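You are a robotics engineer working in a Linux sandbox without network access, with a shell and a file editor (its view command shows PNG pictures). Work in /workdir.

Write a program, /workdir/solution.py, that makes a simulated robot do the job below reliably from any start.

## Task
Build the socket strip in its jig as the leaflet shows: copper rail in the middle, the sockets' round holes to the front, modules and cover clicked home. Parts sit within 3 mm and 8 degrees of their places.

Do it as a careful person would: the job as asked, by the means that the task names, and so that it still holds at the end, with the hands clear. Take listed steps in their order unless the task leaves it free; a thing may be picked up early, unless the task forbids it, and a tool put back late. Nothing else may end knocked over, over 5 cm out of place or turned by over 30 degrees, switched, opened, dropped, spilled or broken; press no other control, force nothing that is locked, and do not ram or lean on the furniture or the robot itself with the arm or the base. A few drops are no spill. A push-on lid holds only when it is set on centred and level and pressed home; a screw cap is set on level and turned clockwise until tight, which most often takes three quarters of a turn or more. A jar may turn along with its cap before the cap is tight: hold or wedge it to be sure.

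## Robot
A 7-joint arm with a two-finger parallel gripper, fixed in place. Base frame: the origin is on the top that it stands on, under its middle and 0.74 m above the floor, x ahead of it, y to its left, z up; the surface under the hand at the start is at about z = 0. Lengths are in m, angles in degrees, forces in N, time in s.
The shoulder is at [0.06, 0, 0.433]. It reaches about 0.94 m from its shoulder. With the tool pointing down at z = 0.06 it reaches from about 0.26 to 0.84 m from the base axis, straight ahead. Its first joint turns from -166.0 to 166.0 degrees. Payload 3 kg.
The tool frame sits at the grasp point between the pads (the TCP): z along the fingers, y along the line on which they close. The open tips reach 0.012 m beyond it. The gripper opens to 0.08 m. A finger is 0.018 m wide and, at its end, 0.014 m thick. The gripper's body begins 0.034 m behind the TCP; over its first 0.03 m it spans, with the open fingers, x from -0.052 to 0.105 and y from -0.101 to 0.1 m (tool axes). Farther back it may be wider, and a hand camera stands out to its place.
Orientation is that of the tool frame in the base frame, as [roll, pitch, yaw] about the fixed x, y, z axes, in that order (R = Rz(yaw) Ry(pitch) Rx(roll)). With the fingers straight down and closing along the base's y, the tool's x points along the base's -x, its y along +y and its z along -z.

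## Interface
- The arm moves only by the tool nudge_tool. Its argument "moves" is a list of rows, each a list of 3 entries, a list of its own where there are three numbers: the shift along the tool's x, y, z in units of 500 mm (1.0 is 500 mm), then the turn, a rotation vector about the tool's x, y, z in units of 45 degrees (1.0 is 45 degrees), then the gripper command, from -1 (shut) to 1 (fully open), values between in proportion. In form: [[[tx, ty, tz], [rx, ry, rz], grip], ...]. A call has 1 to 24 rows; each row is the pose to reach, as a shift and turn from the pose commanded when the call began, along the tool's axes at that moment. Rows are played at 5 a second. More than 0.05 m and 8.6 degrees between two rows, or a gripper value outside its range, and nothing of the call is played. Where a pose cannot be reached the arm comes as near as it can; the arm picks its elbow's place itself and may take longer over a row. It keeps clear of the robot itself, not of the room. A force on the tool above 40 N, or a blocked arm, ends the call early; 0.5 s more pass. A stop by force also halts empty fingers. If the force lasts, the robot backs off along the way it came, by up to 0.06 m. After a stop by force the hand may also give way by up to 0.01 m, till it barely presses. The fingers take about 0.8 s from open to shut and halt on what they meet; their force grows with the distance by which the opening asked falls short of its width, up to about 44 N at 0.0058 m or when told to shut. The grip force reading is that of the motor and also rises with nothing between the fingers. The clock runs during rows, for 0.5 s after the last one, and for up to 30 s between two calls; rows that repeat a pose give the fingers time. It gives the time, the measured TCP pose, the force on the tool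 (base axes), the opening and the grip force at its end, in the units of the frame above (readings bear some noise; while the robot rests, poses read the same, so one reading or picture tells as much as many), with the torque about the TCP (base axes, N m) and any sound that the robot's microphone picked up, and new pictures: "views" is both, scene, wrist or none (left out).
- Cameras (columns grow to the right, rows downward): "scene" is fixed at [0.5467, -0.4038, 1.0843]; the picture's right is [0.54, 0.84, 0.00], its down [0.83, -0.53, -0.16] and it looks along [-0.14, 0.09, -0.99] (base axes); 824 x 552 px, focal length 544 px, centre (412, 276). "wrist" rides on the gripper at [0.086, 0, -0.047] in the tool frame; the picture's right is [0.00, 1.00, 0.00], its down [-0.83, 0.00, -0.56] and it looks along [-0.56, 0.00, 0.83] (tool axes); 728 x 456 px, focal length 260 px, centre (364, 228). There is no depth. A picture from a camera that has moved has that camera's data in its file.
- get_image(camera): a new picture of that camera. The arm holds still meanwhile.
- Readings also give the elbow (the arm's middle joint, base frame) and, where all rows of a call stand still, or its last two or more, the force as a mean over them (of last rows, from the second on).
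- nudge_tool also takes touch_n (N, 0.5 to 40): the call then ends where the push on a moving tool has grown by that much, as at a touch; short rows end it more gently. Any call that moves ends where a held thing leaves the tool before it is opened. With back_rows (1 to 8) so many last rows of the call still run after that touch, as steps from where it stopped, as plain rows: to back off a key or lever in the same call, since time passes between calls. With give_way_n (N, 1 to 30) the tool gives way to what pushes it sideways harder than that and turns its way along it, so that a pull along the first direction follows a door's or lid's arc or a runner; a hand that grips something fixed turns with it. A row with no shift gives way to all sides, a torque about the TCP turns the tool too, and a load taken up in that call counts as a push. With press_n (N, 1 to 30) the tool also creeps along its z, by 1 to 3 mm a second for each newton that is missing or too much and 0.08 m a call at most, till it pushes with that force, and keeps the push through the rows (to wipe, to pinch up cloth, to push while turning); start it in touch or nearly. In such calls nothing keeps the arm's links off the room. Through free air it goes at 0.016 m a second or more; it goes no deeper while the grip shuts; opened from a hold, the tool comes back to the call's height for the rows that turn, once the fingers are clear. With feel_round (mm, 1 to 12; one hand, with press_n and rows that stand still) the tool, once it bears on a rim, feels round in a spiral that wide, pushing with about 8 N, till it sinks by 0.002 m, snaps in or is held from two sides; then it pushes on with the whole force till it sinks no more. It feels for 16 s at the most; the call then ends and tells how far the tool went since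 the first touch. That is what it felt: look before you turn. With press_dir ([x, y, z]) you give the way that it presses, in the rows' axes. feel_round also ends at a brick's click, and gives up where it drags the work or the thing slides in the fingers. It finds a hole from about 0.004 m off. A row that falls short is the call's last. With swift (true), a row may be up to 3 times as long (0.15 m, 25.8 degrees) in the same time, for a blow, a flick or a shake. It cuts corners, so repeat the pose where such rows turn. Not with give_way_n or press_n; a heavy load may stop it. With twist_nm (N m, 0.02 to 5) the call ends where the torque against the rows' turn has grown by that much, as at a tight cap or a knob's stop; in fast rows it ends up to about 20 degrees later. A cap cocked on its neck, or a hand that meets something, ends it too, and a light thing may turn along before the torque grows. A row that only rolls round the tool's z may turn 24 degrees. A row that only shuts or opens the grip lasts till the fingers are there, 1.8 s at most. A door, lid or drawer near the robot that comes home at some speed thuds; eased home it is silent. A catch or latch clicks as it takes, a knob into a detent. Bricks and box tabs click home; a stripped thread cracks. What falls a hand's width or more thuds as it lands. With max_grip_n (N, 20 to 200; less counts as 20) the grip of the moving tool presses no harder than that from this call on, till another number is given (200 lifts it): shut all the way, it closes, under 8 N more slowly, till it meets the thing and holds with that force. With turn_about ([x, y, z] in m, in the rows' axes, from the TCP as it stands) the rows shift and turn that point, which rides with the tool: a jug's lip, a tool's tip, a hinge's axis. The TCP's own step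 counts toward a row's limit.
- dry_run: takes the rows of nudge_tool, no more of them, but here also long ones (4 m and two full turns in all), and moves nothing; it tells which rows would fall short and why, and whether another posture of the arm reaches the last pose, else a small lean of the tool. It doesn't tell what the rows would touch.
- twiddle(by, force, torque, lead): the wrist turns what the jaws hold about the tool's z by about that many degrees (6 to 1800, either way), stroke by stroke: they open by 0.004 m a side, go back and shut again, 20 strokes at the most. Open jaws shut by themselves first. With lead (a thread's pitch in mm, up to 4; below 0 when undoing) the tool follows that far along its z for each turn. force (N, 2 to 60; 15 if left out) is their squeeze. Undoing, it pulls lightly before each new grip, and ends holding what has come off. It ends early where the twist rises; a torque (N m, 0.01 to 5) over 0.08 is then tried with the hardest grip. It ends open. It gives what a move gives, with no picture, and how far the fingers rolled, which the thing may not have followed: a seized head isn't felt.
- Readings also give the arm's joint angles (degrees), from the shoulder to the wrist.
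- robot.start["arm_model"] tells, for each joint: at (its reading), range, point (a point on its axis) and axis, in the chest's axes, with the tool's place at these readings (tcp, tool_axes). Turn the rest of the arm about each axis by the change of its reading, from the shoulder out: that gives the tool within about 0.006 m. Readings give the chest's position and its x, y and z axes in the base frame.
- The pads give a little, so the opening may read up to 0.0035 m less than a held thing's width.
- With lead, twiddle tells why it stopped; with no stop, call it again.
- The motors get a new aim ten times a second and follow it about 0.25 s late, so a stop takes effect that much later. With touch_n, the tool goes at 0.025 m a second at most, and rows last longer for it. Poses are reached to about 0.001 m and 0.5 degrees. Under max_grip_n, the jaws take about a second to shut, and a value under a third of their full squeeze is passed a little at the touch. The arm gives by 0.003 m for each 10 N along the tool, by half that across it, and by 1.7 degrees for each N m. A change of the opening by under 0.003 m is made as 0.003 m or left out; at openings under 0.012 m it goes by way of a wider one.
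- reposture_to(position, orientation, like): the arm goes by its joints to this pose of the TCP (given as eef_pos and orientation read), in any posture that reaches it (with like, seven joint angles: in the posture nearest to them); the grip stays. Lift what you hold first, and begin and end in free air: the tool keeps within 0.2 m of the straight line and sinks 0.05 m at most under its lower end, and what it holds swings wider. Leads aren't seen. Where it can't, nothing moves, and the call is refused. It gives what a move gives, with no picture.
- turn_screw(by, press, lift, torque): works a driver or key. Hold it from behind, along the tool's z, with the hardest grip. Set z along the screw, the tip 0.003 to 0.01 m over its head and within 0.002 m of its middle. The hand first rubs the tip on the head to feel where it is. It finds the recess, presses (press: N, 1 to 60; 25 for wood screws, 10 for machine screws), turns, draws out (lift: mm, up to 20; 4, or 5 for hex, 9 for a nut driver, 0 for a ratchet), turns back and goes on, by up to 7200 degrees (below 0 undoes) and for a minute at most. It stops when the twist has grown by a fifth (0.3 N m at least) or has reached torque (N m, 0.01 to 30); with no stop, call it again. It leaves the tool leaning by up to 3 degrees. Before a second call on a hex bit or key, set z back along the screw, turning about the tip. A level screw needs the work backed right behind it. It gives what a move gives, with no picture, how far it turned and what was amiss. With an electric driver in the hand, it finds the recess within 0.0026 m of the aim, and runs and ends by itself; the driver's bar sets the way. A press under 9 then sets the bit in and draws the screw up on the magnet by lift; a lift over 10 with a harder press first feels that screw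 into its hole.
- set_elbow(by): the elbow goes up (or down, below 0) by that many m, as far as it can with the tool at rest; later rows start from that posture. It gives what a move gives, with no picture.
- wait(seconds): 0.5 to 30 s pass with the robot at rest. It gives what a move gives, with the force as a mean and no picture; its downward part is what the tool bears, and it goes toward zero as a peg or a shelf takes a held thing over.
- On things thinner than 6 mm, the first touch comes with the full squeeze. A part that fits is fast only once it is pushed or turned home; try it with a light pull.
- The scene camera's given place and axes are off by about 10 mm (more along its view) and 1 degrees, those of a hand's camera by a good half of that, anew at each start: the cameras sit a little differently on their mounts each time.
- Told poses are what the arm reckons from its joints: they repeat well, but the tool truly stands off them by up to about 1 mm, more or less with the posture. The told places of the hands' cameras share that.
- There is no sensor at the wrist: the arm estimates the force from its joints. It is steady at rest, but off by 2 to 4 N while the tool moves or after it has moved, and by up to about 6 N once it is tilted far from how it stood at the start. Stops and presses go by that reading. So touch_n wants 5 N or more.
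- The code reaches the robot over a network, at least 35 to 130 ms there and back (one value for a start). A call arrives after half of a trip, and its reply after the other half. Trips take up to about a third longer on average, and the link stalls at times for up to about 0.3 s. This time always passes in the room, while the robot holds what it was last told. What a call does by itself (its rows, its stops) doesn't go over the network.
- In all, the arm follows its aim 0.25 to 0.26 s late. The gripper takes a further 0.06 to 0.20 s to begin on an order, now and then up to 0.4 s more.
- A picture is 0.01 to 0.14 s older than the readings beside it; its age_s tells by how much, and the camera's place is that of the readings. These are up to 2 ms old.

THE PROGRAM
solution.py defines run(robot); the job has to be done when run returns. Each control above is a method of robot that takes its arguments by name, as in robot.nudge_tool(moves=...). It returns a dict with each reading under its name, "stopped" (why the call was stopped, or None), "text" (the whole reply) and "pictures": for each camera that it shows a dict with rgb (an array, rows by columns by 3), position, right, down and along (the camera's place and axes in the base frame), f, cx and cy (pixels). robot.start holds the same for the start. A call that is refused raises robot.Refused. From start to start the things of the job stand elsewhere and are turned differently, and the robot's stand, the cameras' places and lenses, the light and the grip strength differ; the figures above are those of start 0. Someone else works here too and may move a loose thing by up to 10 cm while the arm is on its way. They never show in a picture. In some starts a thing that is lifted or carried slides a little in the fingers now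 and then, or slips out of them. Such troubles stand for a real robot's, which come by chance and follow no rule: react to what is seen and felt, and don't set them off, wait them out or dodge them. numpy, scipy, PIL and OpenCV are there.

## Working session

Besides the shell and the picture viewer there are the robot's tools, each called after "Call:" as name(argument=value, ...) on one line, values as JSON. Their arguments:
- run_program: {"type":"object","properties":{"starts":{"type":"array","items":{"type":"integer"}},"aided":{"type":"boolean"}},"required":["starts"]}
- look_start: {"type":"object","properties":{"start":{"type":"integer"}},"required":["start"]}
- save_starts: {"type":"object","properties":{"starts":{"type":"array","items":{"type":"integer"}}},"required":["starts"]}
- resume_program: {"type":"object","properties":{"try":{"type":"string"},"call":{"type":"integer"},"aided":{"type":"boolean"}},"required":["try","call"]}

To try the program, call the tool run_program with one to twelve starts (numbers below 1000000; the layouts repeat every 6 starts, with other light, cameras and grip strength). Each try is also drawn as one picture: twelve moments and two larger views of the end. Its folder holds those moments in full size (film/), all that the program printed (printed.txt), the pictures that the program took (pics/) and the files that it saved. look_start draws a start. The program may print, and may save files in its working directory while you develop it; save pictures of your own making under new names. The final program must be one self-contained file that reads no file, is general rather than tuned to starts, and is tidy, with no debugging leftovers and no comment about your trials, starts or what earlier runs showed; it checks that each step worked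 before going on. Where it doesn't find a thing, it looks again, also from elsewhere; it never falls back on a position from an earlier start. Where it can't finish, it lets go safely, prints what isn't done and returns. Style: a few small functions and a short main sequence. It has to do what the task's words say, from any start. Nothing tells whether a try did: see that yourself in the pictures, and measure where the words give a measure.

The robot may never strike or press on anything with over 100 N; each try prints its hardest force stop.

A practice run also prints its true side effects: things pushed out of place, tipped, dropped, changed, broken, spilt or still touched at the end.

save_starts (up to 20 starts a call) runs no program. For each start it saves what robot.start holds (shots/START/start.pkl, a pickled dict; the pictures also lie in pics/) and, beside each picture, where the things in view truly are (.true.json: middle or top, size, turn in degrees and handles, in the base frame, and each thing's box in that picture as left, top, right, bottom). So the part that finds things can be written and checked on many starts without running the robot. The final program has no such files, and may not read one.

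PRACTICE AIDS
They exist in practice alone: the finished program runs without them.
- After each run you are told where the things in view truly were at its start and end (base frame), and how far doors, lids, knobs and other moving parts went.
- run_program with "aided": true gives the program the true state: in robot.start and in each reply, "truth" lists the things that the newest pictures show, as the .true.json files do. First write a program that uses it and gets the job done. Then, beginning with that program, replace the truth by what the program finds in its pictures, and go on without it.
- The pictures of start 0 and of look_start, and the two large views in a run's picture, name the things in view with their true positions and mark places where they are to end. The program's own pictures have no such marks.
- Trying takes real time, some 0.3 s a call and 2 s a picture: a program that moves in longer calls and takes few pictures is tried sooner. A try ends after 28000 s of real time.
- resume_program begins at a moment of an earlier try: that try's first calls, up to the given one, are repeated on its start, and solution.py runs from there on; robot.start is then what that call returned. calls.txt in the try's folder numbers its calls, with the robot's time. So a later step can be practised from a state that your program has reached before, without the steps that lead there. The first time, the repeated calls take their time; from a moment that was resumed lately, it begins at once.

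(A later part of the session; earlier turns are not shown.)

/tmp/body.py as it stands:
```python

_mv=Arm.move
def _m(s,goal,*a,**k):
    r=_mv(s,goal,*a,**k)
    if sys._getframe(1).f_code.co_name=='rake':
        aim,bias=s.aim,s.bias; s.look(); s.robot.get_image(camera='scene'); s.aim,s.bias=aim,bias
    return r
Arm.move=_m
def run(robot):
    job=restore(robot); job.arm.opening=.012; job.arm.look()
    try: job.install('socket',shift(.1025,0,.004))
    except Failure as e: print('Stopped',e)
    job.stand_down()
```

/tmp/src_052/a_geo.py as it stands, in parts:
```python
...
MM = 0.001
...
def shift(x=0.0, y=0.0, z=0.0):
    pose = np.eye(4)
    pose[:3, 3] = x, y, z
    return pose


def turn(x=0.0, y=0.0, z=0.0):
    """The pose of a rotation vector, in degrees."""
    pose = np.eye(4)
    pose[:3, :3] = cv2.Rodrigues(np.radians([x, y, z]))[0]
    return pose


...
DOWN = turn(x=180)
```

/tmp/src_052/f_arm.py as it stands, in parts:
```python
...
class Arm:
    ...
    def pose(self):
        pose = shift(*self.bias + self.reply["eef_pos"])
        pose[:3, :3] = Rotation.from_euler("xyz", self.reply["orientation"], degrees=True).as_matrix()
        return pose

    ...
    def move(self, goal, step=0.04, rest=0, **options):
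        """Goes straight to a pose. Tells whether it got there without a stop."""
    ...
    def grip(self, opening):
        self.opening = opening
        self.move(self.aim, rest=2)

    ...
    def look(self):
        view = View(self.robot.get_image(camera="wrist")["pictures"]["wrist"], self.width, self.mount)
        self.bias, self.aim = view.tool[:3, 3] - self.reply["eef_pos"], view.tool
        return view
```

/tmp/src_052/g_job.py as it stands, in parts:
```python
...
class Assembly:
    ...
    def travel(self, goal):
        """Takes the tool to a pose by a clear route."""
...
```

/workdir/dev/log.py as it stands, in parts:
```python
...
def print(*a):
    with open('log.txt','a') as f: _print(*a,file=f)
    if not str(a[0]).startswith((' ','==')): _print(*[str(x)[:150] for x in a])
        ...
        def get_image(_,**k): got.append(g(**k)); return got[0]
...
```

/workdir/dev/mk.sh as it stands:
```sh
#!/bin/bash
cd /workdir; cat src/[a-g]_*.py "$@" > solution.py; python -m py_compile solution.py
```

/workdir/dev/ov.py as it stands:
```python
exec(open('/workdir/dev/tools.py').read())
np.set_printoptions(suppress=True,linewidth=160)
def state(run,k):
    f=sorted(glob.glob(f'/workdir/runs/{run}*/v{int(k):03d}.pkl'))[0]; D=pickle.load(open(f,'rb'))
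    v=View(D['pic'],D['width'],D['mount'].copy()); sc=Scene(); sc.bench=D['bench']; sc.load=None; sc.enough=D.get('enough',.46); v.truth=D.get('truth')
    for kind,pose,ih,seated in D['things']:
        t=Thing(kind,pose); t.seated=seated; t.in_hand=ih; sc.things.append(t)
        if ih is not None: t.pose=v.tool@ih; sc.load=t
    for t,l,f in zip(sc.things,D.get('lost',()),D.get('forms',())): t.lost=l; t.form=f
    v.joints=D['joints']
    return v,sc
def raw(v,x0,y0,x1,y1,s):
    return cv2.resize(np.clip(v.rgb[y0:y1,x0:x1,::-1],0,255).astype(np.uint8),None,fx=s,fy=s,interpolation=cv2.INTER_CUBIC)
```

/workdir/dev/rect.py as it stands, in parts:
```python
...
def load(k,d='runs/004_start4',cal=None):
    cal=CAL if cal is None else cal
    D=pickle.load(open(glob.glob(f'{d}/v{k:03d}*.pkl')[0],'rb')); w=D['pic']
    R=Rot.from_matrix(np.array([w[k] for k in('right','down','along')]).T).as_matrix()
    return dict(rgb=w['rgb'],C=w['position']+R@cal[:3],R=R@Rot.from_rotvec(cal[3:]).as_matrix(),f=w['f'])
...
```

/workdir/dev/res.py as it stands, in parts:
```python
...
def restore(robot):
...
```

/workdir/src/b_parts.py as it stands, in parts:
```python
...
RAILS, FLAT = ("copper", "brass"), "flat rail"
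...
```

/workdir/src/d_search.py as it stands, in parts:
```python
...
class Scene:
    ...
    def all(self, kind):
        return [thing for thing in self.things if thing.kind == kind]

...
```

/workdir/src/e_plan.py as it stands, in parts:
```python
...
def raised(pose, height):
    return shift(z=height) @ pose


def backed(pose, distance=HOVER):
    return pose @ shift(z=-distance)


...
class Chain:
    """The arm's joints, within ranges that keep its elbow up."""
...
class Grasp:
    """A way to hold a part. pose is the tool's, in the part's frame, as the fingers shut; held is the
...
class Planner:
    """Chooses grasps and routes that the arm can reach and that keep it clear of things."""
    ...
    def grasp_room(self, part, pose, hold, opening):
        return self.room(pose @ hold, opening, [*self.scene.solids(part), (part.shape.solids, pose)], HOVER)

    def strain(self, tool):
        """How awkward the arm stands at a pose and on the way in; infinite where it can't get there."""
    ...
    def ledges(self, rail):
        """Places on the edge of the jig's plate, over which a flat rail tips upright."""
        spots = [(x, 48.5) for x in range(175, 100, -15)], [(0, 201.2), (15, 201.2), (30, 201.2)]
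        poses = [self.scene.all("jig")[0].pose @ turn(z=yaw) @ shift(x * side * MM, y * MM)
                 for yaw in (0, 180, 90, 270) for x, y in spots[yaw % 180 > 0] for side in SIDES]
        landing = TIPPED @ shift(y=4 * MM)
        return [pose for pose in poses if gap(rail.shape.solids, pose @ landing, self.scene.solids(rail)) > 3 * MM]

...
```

```bash
cd /workdir && for s in 102 104 108; do echo "#### $s"; grep -n -B22 -A16 "socket: it didn't" runs/054_start$s/log.txt | grep -v "swing\|move settle" | cut -c1-190; done
```

```text
#### 102
286-  look v36 bias [-0.8 -0.7  0.3]
287-  find socket [(0.65, 0.65)] (262.3,-102.2,0.0) yaw -14.1 tilt 0.0 [ 0.7 -0.  -0.   0.   0.   0.3] 3s
289-    move take [ 0.6  0.1 -0.3  0.   0.3  0.2] t300 F[-0.3, -0.5, 0.6] w58.3 g0.0
290-    move grip [ 0.1 -0.1  0.   0.   0.2  0.2] t302 F[0.7, -1.2, 0.7] w45.2 g37.2
291-    move take [-0.5 -0.4 -0.1  0.   0.3  0.2] t303 F[-1.2, 0.2, -0.8] w45.2 g36.7
295-  look v37 bias [-0.8 -0.9  0.3]
296-  load [ 0.6  0.3 -0.3 -0.   0.   0.1] 0.69 [(0.68, [0.5, 0.3, -0.2, -0.0, 0.1, 0.1])]
297-  base [-1.2  0.1 -0.  -0.   0.   0. ] 0.62
301-    move push_home [  2.2  -0.  -11.4   0.2   0.2  -0.3] t313 F[-0.2, 1.1, 1.8] w45.2 g36.8 stopped=stopped in row 4: the force on the tool changed by as much as was asked; the commanded
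302-    move push_home [ 0.2  0.1 -2.1  0.1 -0.2  0.2] t314 F[-0.5, -0.3, 6.1] w45.2 g37.1
303-    move push_home [ 0.5  0.1 -3.9  0.1 -0.1  0.2] t315 F[-1.1, -0.3, 11.0] w45.2 g37.3
304-    move push_home [ 0.7  0.2 -5.6  0.1  0.1  0.2] t316 F[-2.1, 0.2, 15.8] w45.2 g37.4
305-    move push_home [ 0.6  0.2 -5.6  0.1  0.1  0.2] t317 F[-1.8, 0.3, 15.7] w45.2 g36.7
306-    move push_home [ 0.8  0.2 -0.8 -0.  -0.3  0.1] t318 F[2.5, 1.4, 2.5] w45.2 g36.6
307-    move insert [ 1.7  0.5  0.9 -0.  -0.3  0.2] t319 F[0.6, 1.7, -1.4] w45.2 g36.7
308:socket: it didn't go in
311-  look v38 bias [-0.9 -0.7  0.3]
312-  load [ 0.  -0.  -0.  -0.   0.1  0. ] 0.67 [(0.68, [-0.1, 0.0, 0.0, -0.0, 0.2, 0.0])]
313-  base [ 0.   0.2 -0.   0.  -0.  -0. ] 0.61
315-    move push_home [-0.7 -0.  -2.4 -0.   0.   0.2] t325 F[1.4, 0.9, 5.2] w45.2 g36.9
316-    move push_home [-0.7 -0.  -2.9  0.  -0.1  0.1] t326 F[1.0, 0.7, 5.1] w45.2 g36.9
317-    move push_home [-0.7 -0.1 -3.4 -0.1 -0.1  0.2] t326 F[-0.9, 1.5, 7.4] w45.2 g36.8
318-    move push_home [-0.2 -0.1 -4.6 -0.1  0.   0.2] t327 F[-1.4, 1.8, 10.6] w45.2 g36.6
319-    move push_home [-0.2 -0.1 -6.  -0.1  0.   0.2] t328 F[-2.2, 2.5, 13.4] w45.2 g36.6
320-    move push_home [-0.4 -0.3 -4.4 -0.1 -0.2  0.2] t329 F[0.3, 1.8, 7.4] w45.2 g36.8 heard=snap
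321-    move grip [-0.4 -0.3 -4.4 -0.1 -0.1  0.2] t331 F[0.1, -0.3, -0.8] w58.1 g0.0
322-    move let_go [ 0.6 -0.4 -0.3 -0.1 -0.1  0.2] t332 F[0.0, -1.1, -1.9] w58.1 g0.1
323-  look v39 bias [-0.6 -0.6  0.3]
324-  base [ 0.6 -0.2  0.   0.   0.  -0. ] 0.64
#### 104
320-    move let_go [-0.4  0.3  0.6 -0.1  0.1 -0.1] t342 F[-1.4, -0.7, -0.9] w56.0 g0.0
321-  plan socket (167.3,-363.0,0.0) yaw 2.2 tilt 0.0 (180, 0, 0, 0)  2.5 0s
324-    move grip [-0.   0.1 -0.1 -0.  -0.  -0. ] t348 F[0.1, 1.4, -0.4] w67.9 g0.0
325-  look v37 bias [-0.5  1.1  0.5]
326-  find socket [(0.66, 0.66)] (167.5,-363.5,0.0) yaw 2.0 tilt 0.0 [ 0.2 -0.5 -0.  -0.   0.  -0.1] 5s
328-    move take [ 0.3  0.2 -0.2  0.1 -0.  -0.2] t353 F[-1.1, -0.8, 0.0] w58.0 g0.1
329-    move grip [ 0.3  0.2 -0.2  0.1 -0.  -0.2] t354 F[-1.0, -0.9, 0.2] w45.5 g29.6
330-    move take [ 0.4  0.5 -0.   0.1 -0.  -0.2] t356 F[0.2, 0.0, -2.1] w45.5 g29.7
333-  look v38 bias [-0.4  1.   0.4]
334-  load [ 0.5 -0.  -0.4  0.   0.1  0.1] 0.63 [(0.63, [0.4, -0.0, -0.4, 0.0, 0.3, 0.1])]
335-  base [ 0.   0.2  0.  -0.  -0.  -0. ] 0.61
337-    move push_home [-0.2  0.  -2.6 -0.3 -0.3  0.1] t362 F[-2.7, 2.2, 6.1] w45.5 g29.5
338-    move push_home [-0.2  0.  -4.6 -0.3 -0.4  0.1] t363 F[-4.7, 3.4, 10.5] w45.5 g30.2
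339-    move push_home [-0.1 -0.1 -4.6 -0.3 -0.4  0.1] t364 F[-4.9, 3.4, 10.6] w45.5 g29.6
340-    move push_home [-0.2  0.   0.  -0.3 -0.1  0.2] t365 F[-0.6, 1.2, 0.4] w45.5 g29.7
341-    move insert [ 0.7  0.4  0.  -0.3 -0.1  0.2] t366 F[0.1, 0.5, -0.9] w45.5 g30.2
342:socket: it didn't go in
346-  look v39 bias [-0.2  1.1  0.2]
347-  load [ 0.1  0.  -0.1  0.   0.   0.1] 0.64 [(0.64, [0.0, 0.0, -0.1, 0.1, 0.1, 0.1])]
348-  base [ 0.   0.5  0.  -0.  -0.  -0. ] 0.68
353-    move push_home [ 0.3 -0.2 -1.8 -0.4 -0.1 -0.4] t375 F[-0.4, 1.4, 3.1] w45.5 g29.7
354-    move push_home [-0.1 -0.1 -2.4 -0.4 -0.1 -0.4] t376 F[-0.5, 1.7, 5.7] w45.5 g29.9
355-    move push_home [-0.2 -0.3 -3.3 -0.3 -0.2 -0.4] t377 F[0.0, 0.5, 7.3] w45.5 g29.9
356-    move push_home [-0.2 -0.3 -4.6 -0.3 -0.2 -0.4] t378 F[-1.2, 1.1, 10.4] w45.5 g29.8
357-    move push_home [-0.5 -0.2 -5.8 -0.3 -0.1 -0.4] t379 F[-1.8, 1.8, 13.5] w45.5 g29.9
358-    move push_home [-0.5 -0.3 -4.2 -0.3 -0.1 -0.4] t379 F[-1.8, 2.1, 10.5] w45.5 g30.1 heard=snap
#### 108
291-    move grip [-0.1 -0.4 -0.  -0.  -0.  -0. ] t288 F[1.4, -1.0, 4.8] w67.8 g0.2
292-  look v34 bias [0.3 0.9 0.7]
293-  find socket [(0.72, 0.72)] (284.0,-336.1,0.0) yaw -2.7 tilt 0.0 [ 0.4  0.6 -0.  -0.  -0.  -0. ] 1s
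295-    move take [ 0.1  0.4  0.5  0.   0.2 -0.3] t293 F[-0.2, -1.3, 4.6] w58.0 g0.1
296-    move grip [ 0.1  0.4  0.5  0.   0.2 -0.3] t294 F[-0.5, -1.0, 4.1] w45.4 g31.7
297-    move take [ 0.2  0.4  0.4  0.   0.2 -0.3] t295 F[1.4, 1.3, 3.3] w45.4 g31.9
300-  look v35 bias [0.  0.8 0.8]
301-  load [ 0.1 -0.1  0.6  0.   0.1 -0. ] 0.66 [(0.66, [0.0, -0.1, 0.7, 0.1, 0.1, -0.0])]
302-  base [ 0.   0.1  0.  -0.  -0.  -0. ] 0.68
305-    move push_home [-0.  -0.  -2.5 -0.   0.3  0.3] t304 F[0.9, -0.1, 8.3] w45.4 g31.9
306-    move push_home [ 0.1 -0.1 -4.4 -0.1  0.2  0.2] t305 F[-1.0, 0.4, 12.7] w45.4 g32.3
307-    move push_home [ 0.1 -0.2 -6.3 -0.3  0.1  0.1] t305 F[-3.0, 1.5, 17.5] w45.4 g31.8
308-    move push_home [-0.  -0.1 -3.5  0.1  0.4  0.3] t307 F[-2.4, 3.3, 12.1] w45.4 g31.7
309-    move push_home [0.4 0.3 0.9 0.2 0.4 0.4] t308 F[1.1, 0.5, 0.5] w45.4 g32.3
310-    move insert [ 0.5 -0.   0.4  0.2  0.4  0.4] t309 F[2.5, -0.2, 4.4] w45.4 g32.5
311:socket: it didn't go in
315-  look v36 bias [0.2 0.7 0.5]
316-  load [-0.1  0.   0.1  0.   0.  -0. ] 0.65 [(0.65, [-0.1, 0.0, 0.1, 0.0, 0.0, -0.0])]
317-  base [-0. -0.  0. -0. -0. -0.] 0.7
319-    move push_home [-0.2 -0.2 -1.1  0.1  0.4  0.4] t315 F[0.1, 1.2, 7.8] w45.4 g32.5
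320-    move push_home [-0.4 -0.2 -2.7  0.1  0.4  0.4] t315 F[-0.5, 1.1, 11.0] w45.4 g32.0
321-    move push_home [-0.3 -0.2 -3.5  0.1  0.3  0.3] t316 F[0.2, 1.3, 14.0] w45.4 g31.9
322-    move push_home [-0.3 -0.5 -4.8  0.1  0.3  0.3] t317 F[-1.3, 1.9, 17.6] w45.4 g32.5
323-    move push_home [-0.3 -0.4 -6.   0.1  0.3  0.3] t318 F[-2.8, 2.6, 19.6] w45.4 g31.5
324-    move push_home [-0.5 -0.2 -4.3  0.   0.3  0.3] t318 F[-0.2, 4.3, 14.6] w45.4 g31.9 heard=snap
325-    move grip [-0.2 -0.1 -4.3  0.   0.3  0.3] t320 F[2.1, 2.5, 4.5] w58.2 g0.0
326-    move let_go [ 0.1 -0.1 -0.   0.   0.3  0.3] t321 F[0.9, -1.3, 2.1] w58.2 g0.2
327-  look v37 bias [0.3 1.1 0.6]
```

```bash
cd /workdir && awk '/== shell/{n++} n>=1' runs/054_start110/log.txt | grep -v "^    swing\|move settle\|shine" | cut -c1-200
```

```text
== shell real 572s
  plan shell (166.4,-363.8,0.0) yaw 2.2 tilt 0.0 (180, 0, 0, 0)  2.5 1s
    move grip [-0.2 -0.   0.1 -0.   0.1 -0.1] t69 F[2.4, 0.4, -1.1] w80.0 g0.0
  look v12 bias [0.1 1.1 0.3]
  find shell [(0.64, 0.64)] (167.2,-363.0,0.0) yaw 2.2 tilt 0.0 [ 0.8  0.8 -0.  -0.   0.  -0.1] 3s
    move take [ 0.1  0.4 -0.5 -0.3  0.2  0.3] t78 F[-0.3, 0.3, -0.3] w69.9 g0.0
    move grip [ 0.4  0.3 -0.6 -0.3  0.3  0.2] t79 F[-0.7, -1.0, -1.0] w57.6 g35.4
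    move take [ 0.4  1.  -0.6 -0.2  0.1  0.3] t81 F[0.4, 1.3, -0.6] w35.0 g0.1 stopped=stopped in row 3: the held thing left the tool; the commanded pose is now the measured one
shell: the fingers are empty
    move install [-0.2  0.3  0.4  0.  -0.   0. ] t82 F[1.0, 1.7, -1.6] w0.0 g25.4
    move hunt [-0.2  0.4  0.4  0.  -0.   0. ] t83 F[0.9, -0.4, -1.1] w12.0 g0.2
  look v13 bias [-0.2  0.9  0.1]
  TRUTH bottom shell [0.176, -0.363, 0.007] 2.0 tilt 0 [0.0, 0.013]
  look v14 bias [0.1 1.3 0. ]
  TRUTH bottom shell [0.176, -0.363, 0.007] 2.0 tilt 0 [0.0, 0.013]
  look v15 bias [-0.2  0.7  0.3]
  TRUTH bottom shell [0.176, -0.363, 0.007] 2.0 tilt 0 [0.0, 0.013]
  recover shell [0.74] (167.3,-362.8,0.2) yaw 2.0 tilt 0.2 15s
  hunted shell (167.3,-362.8,0.2) yaw 2.0 tilt 0.2 False [0.11, 0.74, 0.2]
  plan shell (167.3,-362.8,0.2) yaw 2.0 tilt 0.2 (180, 0, 0, 0)  2.5 27s
    move grip [-0.3 -0.   0.1 -0.1 -0.1 -0. ] t106 F[-0.1, -1.0, -0.7] w80.0 g0.1
  look v16 bias [0.1 1.2 0.1]
  find shell [(0.61, 0.61)] (167.6,-362.5,0.2) yaw 2.0 tilt 0.2 [ 0.4  0.3 -0.   0.  -0.  -0.1] 2s
    move take [-0.1 -0.3 -0.2 -0.   0.1 -0.2] t112 F[0.1, 0.3, 1.7] w70.9 g0.0
    move grip [-0.1 -0.3 -0.2 -0.   0.1  0.2] t113 F[-0.2, 0.3, -0.4] w57.6 g35.8
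    move take [-0.1  0.4 -0.2 -0.   0.1  0.3] t114 F[-0.5, -0.2, -2.3] w57.5 g36.1
  look v17 bias [0.  1.5 0.2]
  load [ 0.   0.1 -0.8  0.  -0.1  0.3] 0.65 [(0.66, [0.0, 0.1, -0.9, 0.0, -0.1, 0.3])]
  base [ 0. -0.  0.  0.  0.  0.] 0.0
    move push_home [-0.4  0.3  0.2  0.1 -0.1  0.1] t121 F[2.0, -0.1, -1.2] w57.5 g36.5
    move push_home [-0.4  0.7 -0.8  0.2 -0.   0. ] t122 F[3.2, 0.4, -0.4] w57.5 g35.6
    move push_home [-0.6 -0.1 -2.3 -0.1 -0.1  0.1] t122 F[-0.1, 0.0, 6.6] w57.5 g36.2
    move push_home [-0.5 -0.1 -4.2 -0.  -0.2  0.1] t123 F[0.0, 1.0, 11.3] w57.5 g36.1
    move grip [-0.5  0.  -4.2 -0.  -0.2  0. ] t126 F[-0.2, -0.5, -0.4] w70.5 g0.0
    move let_go [ 0.2  0.4 -0.2 -0.  -0.2  0. ] t127 F[1.1, -0.8, -2.4] w70.5 g0.2
  look v18 bias [0.1 1.1 0.2]
  base [-0.5 -0.1 -0.   0.   0.  -0. ] 0.74
  sits shell [ 0.9 -0.2 -0.2 -0.1  0.1 -0.1] 0.68
== copper real 689s
  plan copper (399.4,-99.1,6.0) yaw -0.0 tilt 0.0 (180, 0, -10, -28)  2.5 1s
    move grip [-0.   0.3  0.1 -0.1 -0.  -0. ] t131 F[0.0, -1.3, -1.8] w23.5 g0.0
  look v19 bias [-0.2  1.1  0.4]
    move take [-0.2  0.   0.2  0.  -0.2  0.4] t138 F[0.9, 1.0, 0.0] w13.5 g0.0
    move grip [ 0.1 -0.9 -0.1  0.1 -0.2  0.2] t139 F[0.4, -1.7, -0.2] w3.2 g36.2
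    move take [ 0.4  0.   0.1 -0.1 -0.2  0.4] t140 F[1.2, 0.0, -1.7] w3.2 g36.2
!   swing [-36.  30.  -0. 146.  -0.   4. -36.]  off 3.0 z80 t142 F[1.3, -1.0, -0.4] w0.0 g24.3 stopped=the held thing left the tool; the commanded pose is now the measured one
copper: the fingers are empty
    move install [-0.1  0.4  0.1 -0.1  0.  -0.1] t143 F[1.4, -1.1, -0.4] w0.0 g24.6
    move hunt [ 0.3  0.5  0.1 -0.1  0.  -0.1] t144 F[-0.1, 0.4, -1.2] w12.0 g0.0
  look v20 bias [-0.2  0.6  0.4]
  TRUTH copper rail [0.411, -0.188, 0.002] 1.0 tilt 90 [0.0, 0.005]
  look v21 bias [-0.5  1.3  0. ]
  TRUTH copper rail [0.411, -0.188, 0.002] 1.0 tilt 90 [0.0, 0.005]
  look v22 bias [0.1 1.1 0.5]
  TRUTH copper rail [0.411, -0.188, 0.002] 1.0 tilt 90 [0.0, 0.005]
  recover flat rail [0.24, 0.54] (410.7,-188.0,1.4) yaw 0.4 tilt 3.1 7s
  look v23 bias [-0.6  1.5  0.3]
  TRUTH copper rail [0.411, -0.188, 0.002] 1.0 tilt 90 [0.0, 0.005]
  look v24 bias [-0.2  1.   0.2]
  TRUTH copper rail [0.411, -0.188, 0.002] 1.0 tilt 90 [0.0, 0.005]
  hunted flat rail (410.6,-187.3,0.3) yaw 0.6 tilt 0.3 False [0.37, 0.6, 0.51]
  plan copper (410.6,-187.3,0.3) yaw 0.6 tilt 0.3 None  1.2 35s
  drag ['(370.6,-187.7,17.4) yaw 90.6 tilt 0.0', '(290.6,-188.6,17.4) yaw 90.6 tilt 0.0', '(290.7,-175.4,17.4) yaw 84.6 tilt 0.0'] 17s
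    move grip [ 0.  -0.   0.1  0.1  0.1  0. ] t184 F[0.5, 0.3, -1.0] w0.0 g28.0
    move drag [ 0.5  0.4 -0.   0.3  0.1  0.1] t186 F[0.3, 0.3, -0.6] w0.0 g27.8
    move drag [ 0.3  0.3 -0.2  0.3  0.1  0.1] t187 F[0.4, 0.9, -0.1] w0.0 g27.4
    move drag [0.2 0.4 0.9 0.2 0.  0.1] t189 F[-1.2, 0.4, 7.2] w0.0 g28.2
    move drag [ 0.8 69.3 -0.   0.1  0.   0. ] t190 F[1.0, 0.4, -0.6] w0.0 g0.1 stopped=stopped in row 4: the force on the tool passed its limit at 40 N (the readings are from after the stop); the comm
    move drag [ 0.2 -0.2  0.8 -0.  -0.  -0. ] t191 F[0.1, 0.4, -2.2] w0.0 g0.2
    move hunt [ 0.1 -0.6  0.9 -0.   0.1 -0. ] t193 F[1.9, -0.4, -2.8] w12.0 g0.2
  look v25 bias [-0.3  1.1  0.3]
  TRUTH copper rail [0.409, -0.189, 0.002] 1.0 tilt 90 [0.0, 0.005]
  look v26 bias [-0.3  1.3  0. ]
  TRUTH copper rail [0.409, -0.189, 0.002] 1.0 tilt 90 [0.0, 0.005]
  look v27 bias [-0.2  1.2  0.4]
  TRUTH copper rail [0.409, -0.189, 0.002] 1.0 tilt 90 [0.0, 0.005]
  recover flat rail [0.0, 0.44] (376.2,-188.7,1.7) yaw 0.7 tilt 1.8 11s
  look v28 bias [-0.2  1.2  0.2]
  TRUTH copper rail [0.409, -0.189, 0.002] 1.0 tilt 90 [0.0, 0.005]
  look v29 bias [0.  1.  0.4]
  TRUTH copper rail [0.409, -0.189, 0.002] 1.0 tilt 90 [0.0, 0.005]
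  hunted flat rail (376.2,-188.0,0.4) yaw 0.7 tilt 0.3 False [0.33, 0.42, 0.38]
  plan copper (376.2,-188.0,0.4) yaw 0.7 tilt 0.3 None  1.2 38s
  drag ['(416.2,-187.5,17.7) yaw 90.7 tilt 0.0', '(361.2,-188.2,17.7) yaw 90.7 tilt 0.0', '(361.0,-183.3,17.7) yaw 84.7 tilt 0.0'] 17s
    move grip [ 0.3 -0.2 -0.2  0.   0.   0. ] t232 F[-0.1, -0.9, 0.1] w0.0 g27.5
    move drag [ 0.2  0.3 -0.7 -0.5  0.1  0. ] t233 F[0.1, 0.6, 0.7] w0.0 g27.7
    move drag [ 0.2  0.2 -0.5 -0.5  0.1  0. ] t234 F[1.5, -0.3, -0.1] w0.0 g28.2
    move drag [ 0.1  0.7  0.9 -0.4  0.1  0. ] t236 F[-0.6, 1.3, 7.0] w0.0 g28.2
    move drag [-0.3  2.1  0.9 -0.6 -0.   0. ] t238 F[6.0, 1.0, 7.2] w0.0 g28.2
    move drag [-0.1  1.6  1.  -0.5 -0.1  0. ] t239 F[3.2, -1.2, 7.2] w0.0 g28.0
    move drag [ 0.1 -1.2  2.8  0.   0.1  0. ] t240 F[0.3, 0.1, -1.7] w0.0 g27.8
    move hunt [ 0.7 -1.4  2.9  0.   0.1  0. ] t241 F[-0.2, -0.1, -2.6] w12.0 g0.0
  look v30 bias [-0.5  0.7  0.5]
  TRUTH copper rail [0.356, -0.185, 0.002] -2.0 tilt 90 [0.0, 0.005]
  look v31 bias [ 0.   1.5 -0. ]
  TRUTH copper rail [0.356, -0.185, 0.002] -2.0 tilt 90 [0.0, 0.005]
  look v32 bias [0.1 1.  0.3]
  TRUTH copper rail [0.356, -0.185, 0.002] -2.0 tilt 90 [0.0, 0.005]
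  recover flat rail [0.19, 0.57] (356.0,-184.3,1.2) yaw -1.8 tilt 1.0 8s
  look v33 bias [-0.2  1.2  0.2]
  TRUTH copper rail [0.356, -0.185, 0.002] -2.0 tilt 90 [0.0, 0.005]
  look v34 bias [-0.2  1.1  0.7]
  TRUTH copper rail [0.356, -0.185, 0.002] -2.0 tilt 90 [0.0, 0.005]
  hunted flat rail (355.9,-183.8,0.0) yaw -1.7 tilt 0.4 False [0.33, 0.6, 0.52]
  plan copper (355.9,-183.8,0.0) yaw -1.7 tilt 0.4 None  1.2 35s
  drag ['(355.7,-189.8,17.2) yaw 88.3 tilt 0.0', '(325.7,-188.9,17.2) yaw 88.3 tilt 0.0', '(325.5,-184.9,17.2) yaw 85.3 tilt 0.0'] 9s
    move grip [ 0.6  0.5  0.1  0.1  0.  -0. ] t276 F[-0.3, -1.3, -0.5] w0.0 g28.5
    move drag [ 0.8  0.1 -0.1  0.1 -0.1 -0.3] t277 F[0.6, 0.2, 0.0] w0.0 g28.3
    move drag [ 0.8  0.  -0.2  0.1 -0.1 -0.3] t278 F[0.5, 0.4, -0.2] w0.0 g27.5
    move drag [ 0.7  0.1  0.2  0.1 -0.  -0.3] t280 F[-0.9, 0.8, 6.0] w0.0 g27.6
    move drag [ 0.7 24.2 -0.4  0.1 -0.  -0.3] t281 F[-0.7, -0.3, 0.1] w0.6 g0.0 stopped=stopped in row 3: the force on the tool passed its limit at 40 N (the readings are from after the stop); the com
    move drag [ 0.1 -0.5  0.5  0.  -0.  -0. ] t282 F[0.0, 0.6, -1.8] w0.0 g0.0
    move hunt [ 0.1 -0.4  0.9  0.  -0.  -0. ] t284 F[1.3, 0.1, -2.0] w12.0 g0.1
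  look v35 bias [-0.3  0.7  0.5]
  TRUTH copper rail [0.355, -0.185, 0.002] -2.0 tilt 90 [0.0, 0.005]
  look v36 bias [-0.2  1.3  0.1]
  TRUTH copper rail [0.355, -0.185, 0.002] -2.0 tilt 90 [0.0, 0.005]
  look v37 bias [-0.2  1.1  0.4]
  TRUTH copper rail [0.355, -0.185, 0.002] -2.0 tilt 90 [0.0, 0.005]
  recover flat rail [0.0, 0.64] (354.3,-184.7,1.2) yaw -1.8 tilt 1.6 15s
  look v38 bias [-0.   1.5  0.4]
  TRUTH copper rail [0.355, -0.185, 0.002] -2.0 tilt 90 [0.0, 0.005]
  look v39 bias [-0.1  0.9  0.4]
  TRUTH copper rail [0.355, -0.185, 0.002] -2.0 tilt 90 [0.0, 0.005]
  hunted flat rail (354.3,-184.1,0.2) yaw -1.7 tilt 0.5 False [0.38, 0.61, 0.52]
  plan copper (354.3,-184.1,0.2) yaw -1.7 tilt 0.5 None  1.2 41s
  drag ['(354.1,-190.1,17.2) yaw 88.3 tilt 0.0', '(324.1,-189.3,17.2) yaw 88.3 tilt 0.0', '(323.9,-185.2,17.2) yaw 85.3 tilt 0.0'] 5s
    move grip [ 0.4 -0.6  0.2 -0.   0.  -0.1] t318 F[0.8, -0.1, -0.8] w0.0 g28.0
    move drag [ 1.  -0.7  0.3 -0.  -0.1 -0.4] t320 F[1.1, 0.2, -0.1] w0.0 g28.3
    move drag [ 0.5 -0.   0.1  0.1 -0.1 -0.4] t321 F[-0.7, -0.2, 0.7] w0.0 g28.6
    move drag [ 0.7 -0.2  0.3  0.1 -0.  -0.4] t323 F[-1.9, 0.1, 6.8] w0.0 g27.8
    move drag [-0.1  2.1  0.3 -0.2 -0.2 -0.3] t324 F[6.4, -1.0, 6.6] w0.0 g27.7
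    move drag [-1.1  0.5  0.5 -0.1 -0.2 -0.4] t325 F[2.4, -4.0, 7.5] w0.0 g27.7
    move drag [ 1.7 -0.6  2.2 -0.   0.  -0.1] t326 F[0.9, 0.2, -2.2] w0.0 g28.4
    move hunt [ 1.9 -0.9  3.   0.1  0.1 -0.1] t328 F[0.1, 1.0, -2.3] w12.0 g0.1
  look v40 bias [-0.2  0.9  0.3]
  TRUTH copper rail [0.328, -0.183, 0.002] -3.0 tilt 90 [0.0, 0.005]
  look v41 bias [-0.3  1.7  0.4]
  TRUTH copper rail [0.328, -0.183, 0.002] -3.0 tilt 90 [0.0, 0.005]
  look v42 bias [ 0.1  1.3 -0.1]
  TRUTH copper rail [0.328, -0.183, 0.002] -3.0 tilt 90 [0.0, 0.005]
  recover flat rail [0.0, 0.63] (328.0,-182.4,0.7) yaw -2.6 tilt 1.8 23s
  look v43 bias [-0.1  1.2  0. ]
  TRUTH copper rail [0.328, -0.183, 0.002] -3.0 tilt 90 [0.0, 0.005]
  look v44 bias [-0.2  1.1  0.6]
  TRUTH copper rail [0.328, -0.183, 0.002] -3.0 tilt 90 [0.0, 0.005]
  hunted flat rail (328.0,-182.1,0.1) yaw -2.5 tilt 1.0 False [0.36, 0.58, 0.5]
  plan copper (328.0,-182.1,0.1) yaw -2.5 tilt 1.0 None  1.2 49s
  drag ['(327.8,-188.1,17.1) yaw 87.5 tilt 0.0', '(297.8,-186.8,17.1) yaw 87.5 tilt 0.0', '(297.7,-182.8,17.1) yaw 84.5 tilt 0.0'] 9s
    move grip [ 0.1 -0.1  0.1 -0.   0.   0. ] t366 F[1.1, -1.4, -0.6] w0.0 g27.5
    move drag [-0.1 -0.3  0.   0.1  0.   0. ] t367 F[0.1, -0.1, 0.5] w0.0 g28.2
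    move drag [ 0.  -0.4 -0.1  0.1  0.   0.1] t368 F[1.1, 0.6, 0.6] w0.0 g28.0
    move drag [-0.1 -0.3  0.1  0.1  0.   0.1] t370 F[-0.1, 1.5, 6.5] w0.0 g28.2
    move drag [-0.2  2.   0.2 -0.2 -0.1  0. ] t372 F[7.4, 0.0, 7.4] w0.0 g28.3
    move drag [-1.5 -0.1  0.1 -0.2 -0.2 -0.1] t373 F[0.8, -2.2, 9.2] w0.0 g28.0
    move drag [ 1.9 -0.4  2.9 -0.1  0.1 -0.1] t374 F[-0.9, -0.2, -2.6] w0.0 g28.5
    move hunt [ 2.  -0.3  2.8 -0.1  0.1 -0.1] t375 F[0.7, -0.2, -1.9] w12.0 g0.1
  look v45 bias [-0.2  0.8  0.4]
  TRUTH copper rail [0.306, -0.18, 0.002] -4.0 tilt 90 [0.0, 0.005]
  look v46 bias [0.  1.3 0.3]
  TRUTH copper rail [0.306, -0.18, 0.002] -4.0 tilt 90 [0.0, 0.005]
  look v47 bias [-0.1  1.  -0.1]
  TRUTH copper rail [0.306, -0.18, 0.002] -4.0 tilt 90 [0.0, 0.005]
  recover flat rail [0.2, 0.61] (306.0,-178.6,-0.1) yaw -3.6 tilt 4.3 22s
  look v48 bias [-0.3  1.7  0.3]
  TRUTH copper rail [0.306, -0.18, 0.002] -4.0 tilt 90 [0.0, 0.005]
  look v49 bias [-0.2  0.8  0.3]
  TRUTH copper rail [0.306, -0.18, 0.002] -4.0 tilt 90 [0.0, 0.005]
  hunted flat rail (305.7,-179.0,0.1) yaw -3.6 tilt 0.9 False [0.39, 0.6, 0.52]
  plan copper (305.7,-179.0,0.1) yaw -3.6 tilt 0.9 None  1.2 50s
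  drag None 11s
Stopped, as the copper can't be reached. Not put in: copper, brass, brass, socket, socket, socket, socket, charger, surge, switch, breaker, boot, cover.
    move stand_down [ 0.8  0.   0.1 -0.1  0.1 -0. ] t414 F[1.7, 0.7, -2.0] w12.0 g0.0
```

```bash
cd /workdir && grep -n "" runs/054_start110/calls.txt | sed -n '84,100p' | cut -c1-260; cat > /tmp/body4.py <<'EOF'

def tr(job):
    r=job.robot.get_image(camera='wrist'); print('  T',[(x['centre'],x['yaw'],x['tilt']) for x in r['truth'] if 'copper' in x['name']])
def run(robot):
    job=restore(robot); arm=job.arm; arm.opening=arm.width; arm.look()
    start=shift(.3706,-.1877,.0174)@turn(z=90.6)@DOWN
    job.travel(backed(start)); arm.grip(0)
    arm.move(backed(start, 5 * MM), step=0.02, rest=1)
    arm.move(start, step=0.003)
    arm.move(start, rest=6, press_n=7)
    print('  z',arm.pose[2,3]); arm.aim=raised(arm.pose,-2*MM)
    for i in range(24):
        if not arm.move(shift(-2*MM)@arm.aim): break
        print('  ',arm.pose[:3,3]*1000,arm.reply['wrist_torque'])
    arm.move(backed(arm.aim,.06)); tr(job)
EOF
python dev/res.py 054_start110 24 /tmp/body4.py
```

```text
84:84 182.9 s reposture_to
85:85 184.3 s nudge_tool
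86:86 185.8 s nudge_tool
87:87 186.8 s nudge_tool
88:88 188.8 s nudge_tool
89:89 190.1 s nudge_tool
90:90 191.3 s nudge_tool
91:91 192.6 s nudge_tool
92:92 194.8 s reposture_to
93:93 194.9 s get_image
94:94 197.0 s reposture_to
95:95 199.0 s reposture_to
96:96 199.1 s get_image
97:97 201.7 s reposture_to
98:98 201.8 s get_image
99:99 213.2 s reposture_to
100:100 213.3 s get_image
try 054_start110 call 83
```

Call:
resume_program(try="054_start110", call=83, aided=true)

```text
start 110: the program ran to its end; ended at 198 s after 32 calls; force stops 0; side effects: none; picture: runs/055_start110/film.png
truly, at the start (base frame, m): bottom shell middle [0.176, -0.364, 0.007], turned 2.0 degrees; brass rail middle [0.4, -0.13, 0.013], turned 0.0 degrees; copper rail middle [0.4, -0.1, 0.013], turned 0.0 degrees; brass rail middle [0.4, -0.16, 0.013], turned 0.0 degrees; cord boot middle [0.754, -0.121, 0.014], turned -6.0 degrees; socket module middle [0.13, -0.247, 0.018], turned -6.0 degrees; socket module middle [0.04, -0.205, 0.018], turned 8.0 degrees; socket module middle [0.256, -0.1, 0.018], turned 31.0 degrees; socket module middle [0.145, -0.152, 0.018], turned -6.0 degrees; switch module middle [0.684, -0.141, 0.019], turned 24.0 degrees; breaker module middle [0.759, -0.294, 0.02], turned 18.0 degrees; charger module middle [0.543, -0.143, 0.018], turned -8.0 degrees; surge module middle [0.658, -0.206, 0.018], turned -10.0 degrees; strip cover middle [0.609, -0.356, 0.016], turned 0.0 degrees
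truly, at the end (base frame, m): bottom shell middle [0.408, -0.25, 0.015], turned 0.0 degrees; brass rail middle [0.4, -0.13, 0.013], turned 0.0 degrees; copper rail middle [0.378, -0.191, 0.002], turned 0.0 degrees; brass rail middle [0.4, -0.16, 0.013], turned 0.0 degrees; cord boot middle [0.754, -0.121, 0.014], turned -6.0 degrees; socket module middle [0.13, -0.247, 0.018], turned -6.0 degrees; socket module middle [0.04, -0.205, 0.018], turned 8.0 degrees; socket module middle [0.256, -0.1, 0.018], turned 31.0 degrees; socket module middle [0.145, -0.152, 0.018], turned -6.0 degrees; switch module middle [0.684, -0.141, 0.019], turned 24.0 degrees; breaker module middle [0.759, -0.294, 0.02], turned 18.0 degrees; charger module middle [0.543, -0.143, 0.018], turned -8.0 degrees; surge module middle [0.658, -0.206, 0.018], turned -10.0 degrees; strip cover middle [0.609, -0.356, 0.016], turned 0.0 degrees; leaflet middle [0.421, 0.053, 0.133], turned 1.0 degrees
```

```bash
cd /workdir && cut -c1-150 runs/055_start110/log.txt; grep -n "drag" -A3 runs/0[45]*/log.txt | grep "move drag" | grep -v "^runs/054\|^runs/055" | cut -c1-190 | head -40
```

```text
  look v1 bias [-0.3  1.1  0.3]
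  TRUTH copper rail [0.411, -0.188, 0.002] 1.0 tilt 90 [0.0, 0.005]
    swing [-31.  31.  -0. 155.   0.  -6.  58.]  off 4.0 z62 t171 F[1.9, -0.8, -1.0] w12.0 g0.0
    move grip [-0.1 -0.   0.1  0.1  0.   0. ] t172 F[1.9, -0.7, -0.8] w0.0 g27.9
    move run [ 0.5  0.2 -0.6  0.3  0.1  0.1] t173 F[0.5, 0.7, -0.2] w0.0 g28.1
    move run [ 0.3  0.3 -0.9  0.3  0.1  0.1] t174 F[1.3, 0.0, 0.9] w0.0 g28.2
    move run [0.1 0.4 0.6 0.2 0.  0.1] t176 F[-1.2, 1.9, 9.7] w0.0 g28.2
  z 0.0167980655406417
    move run [-0.   2.  -2.  -0.2 -0.  -0.1] t177 F[4.4, 0.9, 8.1] w0.0 g27.8
   [ 371.  -187.6   16.8] [-0.22, 0.12, -0.09]
    move run [-0.   3.1 -2.  -0.2 -0.  -0.1] t178 F[6.1, 0.3, 7.5] w0.0 g28.3
   [ 370.1 -187.6   16.8] [-0.12, 0.08, -0.08]
    move run [ 0.4  2.3 -1.9 -0.1 -0.  -0.1] t179 F[5.5, 1.7, 6.3] w0.0 g27.7
   [ 367.3 -187.2   16.7] [-0.14, 0.04, -0.23]
    move run [ 0.3  3.2 -1.9 -0.2 -0.  -0.1] t180 F[7.1, 1.1, 7.0] w0.0 g27.8
   [ 366.2 -187.3   16.7] [-0.16, 0.03, -0.19]
    move run [-0.   2.9 -1.9 -0.2 -0.  -0.2] t180 F[6.3, 0.7, 6.9] w0.0 g28.3
   [ 363.9 -187.6   16.7] [-0.14, 0.01, -0.08]
    move run [-0.   2.  -1.8 -0.1 -0.  -0.1] t181 F[5.5, 1.8, 7.7] w0.0 g27.9
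   [ 361.  -187.6   16.6] [-0.12, 0.15, -0.13]
    move run [-0.2  3.2 -1.8 -0.2 -0.  -0.1] t182 F[6.0, 0.7, 6.6] w0.0 g27.2
   [ 360.2 -187.8   16.6] [-0.11, 0.1, -0.18]
    move run [ 0.2  2.1 -1.8 -0.1 -0.  -0.2] t183 F[4.9, 2.5, 9.0] w0.0 g28.4
   [ 357.1 -187.4   16.6] [-0.12, 0.09, -0.12]
    move run [ 0.1  2.2 -2.1 -0.2 -0.  -0.2] t184 F[6.1, 0.8, 7.5] w0.0 g28.3
   [ 355.2 -187.5   16.9] [-0.08, 0.17, -0.19]
    move run [ 0.2  2.6 -1.8 -0.2 -0.  -0.2] t185 F[7.2, 0.8, 7.4] w0.0 g27.7
   [ 353.6 -187.4   16.6] [-0.11, 0.16, -0.13]
    move run [-0.   2.8 -1.8 -0.2 -0.  -0.2] t186 F[7.4, 1.5, 7.6] w0.0 g28.5
   [ 351.8 -187.6   16.6] [-0.21, 0.17, -0.13]
    move run [-0.4  2.4 -1.8 -0.2 -0.  -0.2] t186 F[7.2, 3.3, 7.6] w0.0 g27.5
   [ 349.4 -188.    16.6] [-0.3, 0.25, -0.08]
    move run [-0.2  2.4 -1.8 -0.1 -0.  -0.2] t187 F[6.3, 3.3, 8.3] w0.0 g27.7
   [ 347.4 -187.8   16.6] [-0.21, 0.15, -0.05]
    move run [-0.1  2.4 -1.9 -0.2 -0.  -0.1] t188 F[7.4, 2.2, 7.7] w0.0 g28.2
   [ 345.4 -187.7   16.7] [-0.14, 0.25, 0.03]
    move run [-0.1  1.1 -1.6 -0.1 -0.  -0.1] t189 F[4.4, 2.1, 6.9] w0.0 g28.5
   [ 342.1 -187.7   16.4] [-0.2, 0.05, -0.03]
    move run [-0.3  2.3 -1.9 -0.2 -0.  -0.1] t190 F[5.4, 4.0, 10.1] w0.0 g27.8
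   [ 341.3 -187.9   16.7] [-0.15, -0.02, -0.11]
    move run [-0.3  0.9 -1.8 -0.1 -0.  -0.1] t190 F[6.8, 0.0, 6.0] w0.0 g28.3
   [ 337.9 -187.9   16.6] [0.04, 0.17, -0.09]
    move run [-0.1  1.8 -1.8 -0.1 -0.  -0. ] t191 F[6.7, -0.2, 5.4] w0.0 g28.1
   [ 336.8 -187.7   16.6] [0.0, 0.17, -0.16]
    move run [-0.1  1.2 -1.8 -0.1 -0.  -0. ] t192 F[5.3, 0.5, 5.1] w0.0 g28.3
   [ 334.2 -187.7   16.6] [-0.02, 0.12, -0.16]
    move run [-0.5  1.1 -1.9 -0.1 -0.  -0. ] t193 F[4.9, -0.1, 5.3] w0.0 g27.7
   [ 332.1 -188.1   16.7] [-0.08, 0.21, -0.08]
    move run [-0.5  1.5 -1.7 -0.1 -0.  -0. ] t194 F[4.8, 0.9, 5.9] w0.0 g27.8
   [ 330.5 -188.1   16.5] [-0.06, 0.24, -0.04]
    move run [-0.6  1.6 -1.8 -0.1 -0.  -0.1] t195 F[6.2, 1.9, 5.3] w0.0 g27.5
   [ 328.6 -188.2   16.6] [-0.1, 0.16, -0.14]
    move run [-0.7  1.  -1.8 -0.1 -0.  -0.1] t196 F[4.9, 0.7, 4.8] w0.0 g28.3
   [ 326.  -188.3   16.6] [-0.14, 0.09, -0.21]
    move run [-0.5  2.  -1.8 -0.1 -0.  -0.1] t196 F[7.0, 0.1, 7.1] w0.0 g28.2
   [ 325.  -188.1   16.6] [-0.18, 0.15, -0.12]
    move run [-0.4 -0.4  0.3  0.  -0.   0. ] t197 F[-0.1, -0.4, -2.4] w0.0 g28.3
  T [([0.378, -0.191, 0.002], 0.0, 90)]
```

```bash
cd /workdir && cat dev/t_press.py | head -50; cat > /tmp/t7.py <<'EOF'
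exec(open('/workdir/dev/ov.py').read())
import time
_gi=Grasp.__init__
def _g(s,k,*w): _gi(s,k,*w); s.way=tuple(int(x) for x in w[:4])
Grasp.__init__=_g
v,sc=state('054_start110',49); sc.vacant=pickle.load(open('/workdir/runs/054_start110/v049.pkl','rb'))['vacant']
pl=Planner(Chain(pickle.load(open('/workdir/runs/054_start110/start.pkl','rb'))),sc); pl.margin=1.2*MM
t=sc.all('copper')[0]; t.lost=False
for P in (shift(.3057,-.179,.0001)@turn(z=-3.6),shift(.328,-.1821,.0001)@turn(z=-2.5)):
  t.pose=P
  for way in itertools.product((0,180),(0,15,-15,25,-25),(0,12,-12,22,-22),(35,-35,50,-50,65,-65,80,-80,95,-95)):
    g=Grasp(FLAT,*way); r=pl.grasp_room(t,P,g.pose,g.opening)
    if r>.5*MM and way[2]==0: print(way,((P@g.pose)[:2,3]*1000).round(),round(r*1000,1),round(pl.strain(P@g.pose),1))
  print(len(pl.ledges(t)))
EOF
python /tmp/t7.py
```

```text
exec(open('/workdir/dev/t_wide.py').read().split("if __name__=='__main__':\n  rng")[0])
def presses(pl,t):
    level=levelled(t.pose); top=apply(t.pose,corners_of(t.shape.bounds))[:,2].max(); others=pl.scene.solids(t)
    reach=np.ptp(t.shape.solids[0],axis=0)[:2]/MM/2-8
    out=[]
    for a,b,h,p,side in itertools.product((0,1,-1),(0,1,-1),range(0,360,15),(0,15,-15,-25,30,45,55),(0,1,-1)):
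        T=level@shift(a*reach[0]*MM,b*reach[1]*MM,top)@turn(z=h)@DOWN@turn(y=p)@shift(np.sign(p)*9*MM,47*side*MM,-12*MM)
        r=pl.room(T,.08*abs(side),others,HOVER)
        if r>0: out.append((r,(a,b,h,p,side),T))
    return sorted(out,key=lambda x:-x[0])
def extra():
    for L,pl,t,seat in bad([5]):
        for x,y in ((143,-72),(222,8)):
            t.pose=shift(x*MM,y*MM)@turn(z=7)
            for o in pl.scene.things:
                if o is not t and o.kind=='socket' and o.pose[2,3]<.005: o.lost=True
            yield L,pl,t,seat
        break
if __name__=='__main__':
  for L,pl,t,seat in itertools.chain(extra() if '0' in sys.argv else [],bad(map(int,sys.argv[1:]))):
    if np.linalg.norm(t.pose[:2,3])>.8: continue
    t0=time.time(); P=presses(pl,t); best=[]
    for r,w,T in P[:80]:
        s=pl.strain(T)
        if s<EASY: best.append((round(r*1000),w,round(s)))
        if len(best)>1: break
    print(L,t.kind,(t.pose[:2,3]*1000).round(),round(yaw_of(t.pose)),len(P),str(best).replace(' ',''),flush=True)
(0, 0, 0, 50) [ 256. -176.] 1.1 inf
(0, 0, 0, 65) [ 241. -175.] 2.1 inf
(0, 0, 0, 80) [ 226. -174.] 2.7 inf
(0, 0, 0, 95) [ 211. -173.] 2.7 inf
(180, 0, 0, -50) [ 256. -176.] 1.1 15.8
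(180, 0, 0, -65) [ 241. -175.] 2.1 inf
(180, 0, 0, -80) [ 226. -174.] 2.7 inf
(180, 0, 0, -95) [ 211. -173.] 2.7 inf
25
25
```

```bash
cd /workdir && cat > /tmp/body4.py <<'EOF'

def tr(job):
    r=job.robot.get_image(camera='wrist'); x=[x for x in r['truth'] if 'copper' in x['name']]; print('  T',[(x['centre'],x['yaw'],x['tilt']) for x in x]); return x[0]
def run(robot):
    job=restore(robot); arm=job.arm; arm.opening=arm.width; arm.look(); c=[.411,-.188]; yaw=.6
    for mode,dx,off in (('pos',-.08,-.04),('pos',.08,.04),('pos',-.08,0),('pos',.08,0),('slow',-.08,-.03),('slow',.08,.02),('slow',-.08,0.01),('slow',.08,-.01),('press',-.08,-.04),('pos',.06,0),('press',-.08,0)):
        start=shift(c[0]+off,c[1],.0174)@turn(z=90+yaw)@DOWN; print('  ##',mode,dx,off)
        job.travel(backed(start)); arm.grip(0)
        arm.move(backed(start, 5 * MM), step=0.02, rest=1)
        arm.move(start, step=0.003)
        arm.move(start, rest=6, press_n=7)
        goal=shift(dx,-.188-c[1])@start
        if mode=='press': arm.move(goal,step=.008,press_n=7)
        else:
            goal[2,3]=arm.pose[2,3]-2*MM; arm.aim=raised(arm.pose,-2*MM)
            arm.move(goal,step=.008 if mode=='pos' else .004,**({'touch_n':20} if mode=='slow' else {}))
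        arm.aim=arm.pose; arm.move(backed(arm.aim,.06)); x=tr(job); c=x['centre']; yaw=(x['yaw']+90)%180-90
EOF
python dev/res.py 054_start110 24 /tmp/body4.py
```

```text
try 054_start110 call 83
```

Call:
resume_program(try="054_start110", call=83, aided=true)

```text
start 110: the program crashed; ended at 255 s after 65 calls; force stops 2, the hardest at 40 N; side effects: none; picture: runs/056_start110/film.png
truly, at the start (base frame, m): bottom shell middle [0.176, -0.364, 0.007], turned 2.0 degrees; brass rail middle [0.4, -0.13, 0.013], turned 0.0 degrees; copper rail middle [0.4, -0.1, 0.013], turned 0.0 degrees; brass rail middle [0.4, -0.16, 0.013], turned 0.0 degrees; cord boot middle [0.754, -0.121, 0.014], turned -6.0 degrees; socket module middle [0.13, -0.247, 0.018], turned -6.0 degrees; socket module middle [0.04, -0.205, 0.018], turned 8.0 degrees; socket module middle [0.256, -0.1, 0.018], turned 31.0 degrees; socket module middle [0.145, -0.152, 0.018], turned -6.0 degrees; switch module middle [0.684, -0.141, 0.019], turned 24.0 degrees; breaker module middle [0.759, -0.294, 0.02], turned 18.0 degrees; charger module middle [0.543, -0.143, 0.018], turned -8.0 degrees; surge module middle [0.658, -0.206, 0.018], turned -10.0 degrees; strip cover middle [0.609, -0.356, 0.016], turned 0.0 degrees
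truly, at the end (base frame, m): bottom shell middle [0.408, -0.25, 0.015], turned 0.0 degrees; brass rail middle [0.4, -0.13, 0.013], turned 0.0 degrees; copper rail middle [0.237, -0.187, 0.002], turned 1.0 degrees; brass rail middle [0.4, -0.16, 0.013], turned 0.0 degrees; cord boot middle [0.754, -0.121, 0.014], turned -6.0 degrees; socket module middle [0.13, -0.247, 0.018], turned -6.0 degrees; socket module middle [0.04, -0.205, 0.018], turned 8.0 degrees; socket module middle [0.256, -0.1, 0.018], turned 31.0 degrees; socket module middle [0.145, -0.152, 0.018], turned -6.0 degrees; switch module middle [0.684, -0.141, 0.019], turned 24.0 degrees; breaker module middle [0.759, -0.294, 0.02], turned 18.0 degrees; charger module middle [0.543, -0.143, 0.018], turned -8.0 degrees; surge module middle [0.658, -0.206, 0.018], turned -10.0 degrees; strip cover middle [0.609, -0.356, 0.016], turned 0.0 degrees; leaflet middle [0.421, 0.053, 0.133], turned 1.0 degrees
Traceback (most recent call last):
  File "solution.py", line 1602, in run
    job.travel(backed(start)); arm.grip(0)
    ~~~~~~~~~~^^^^^^^^^^^^^^^
  File "solution.py", line 1092, in travel
    raise Mishap("there is no clear way")
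<run_path>.Mishap: there is no clear way
```

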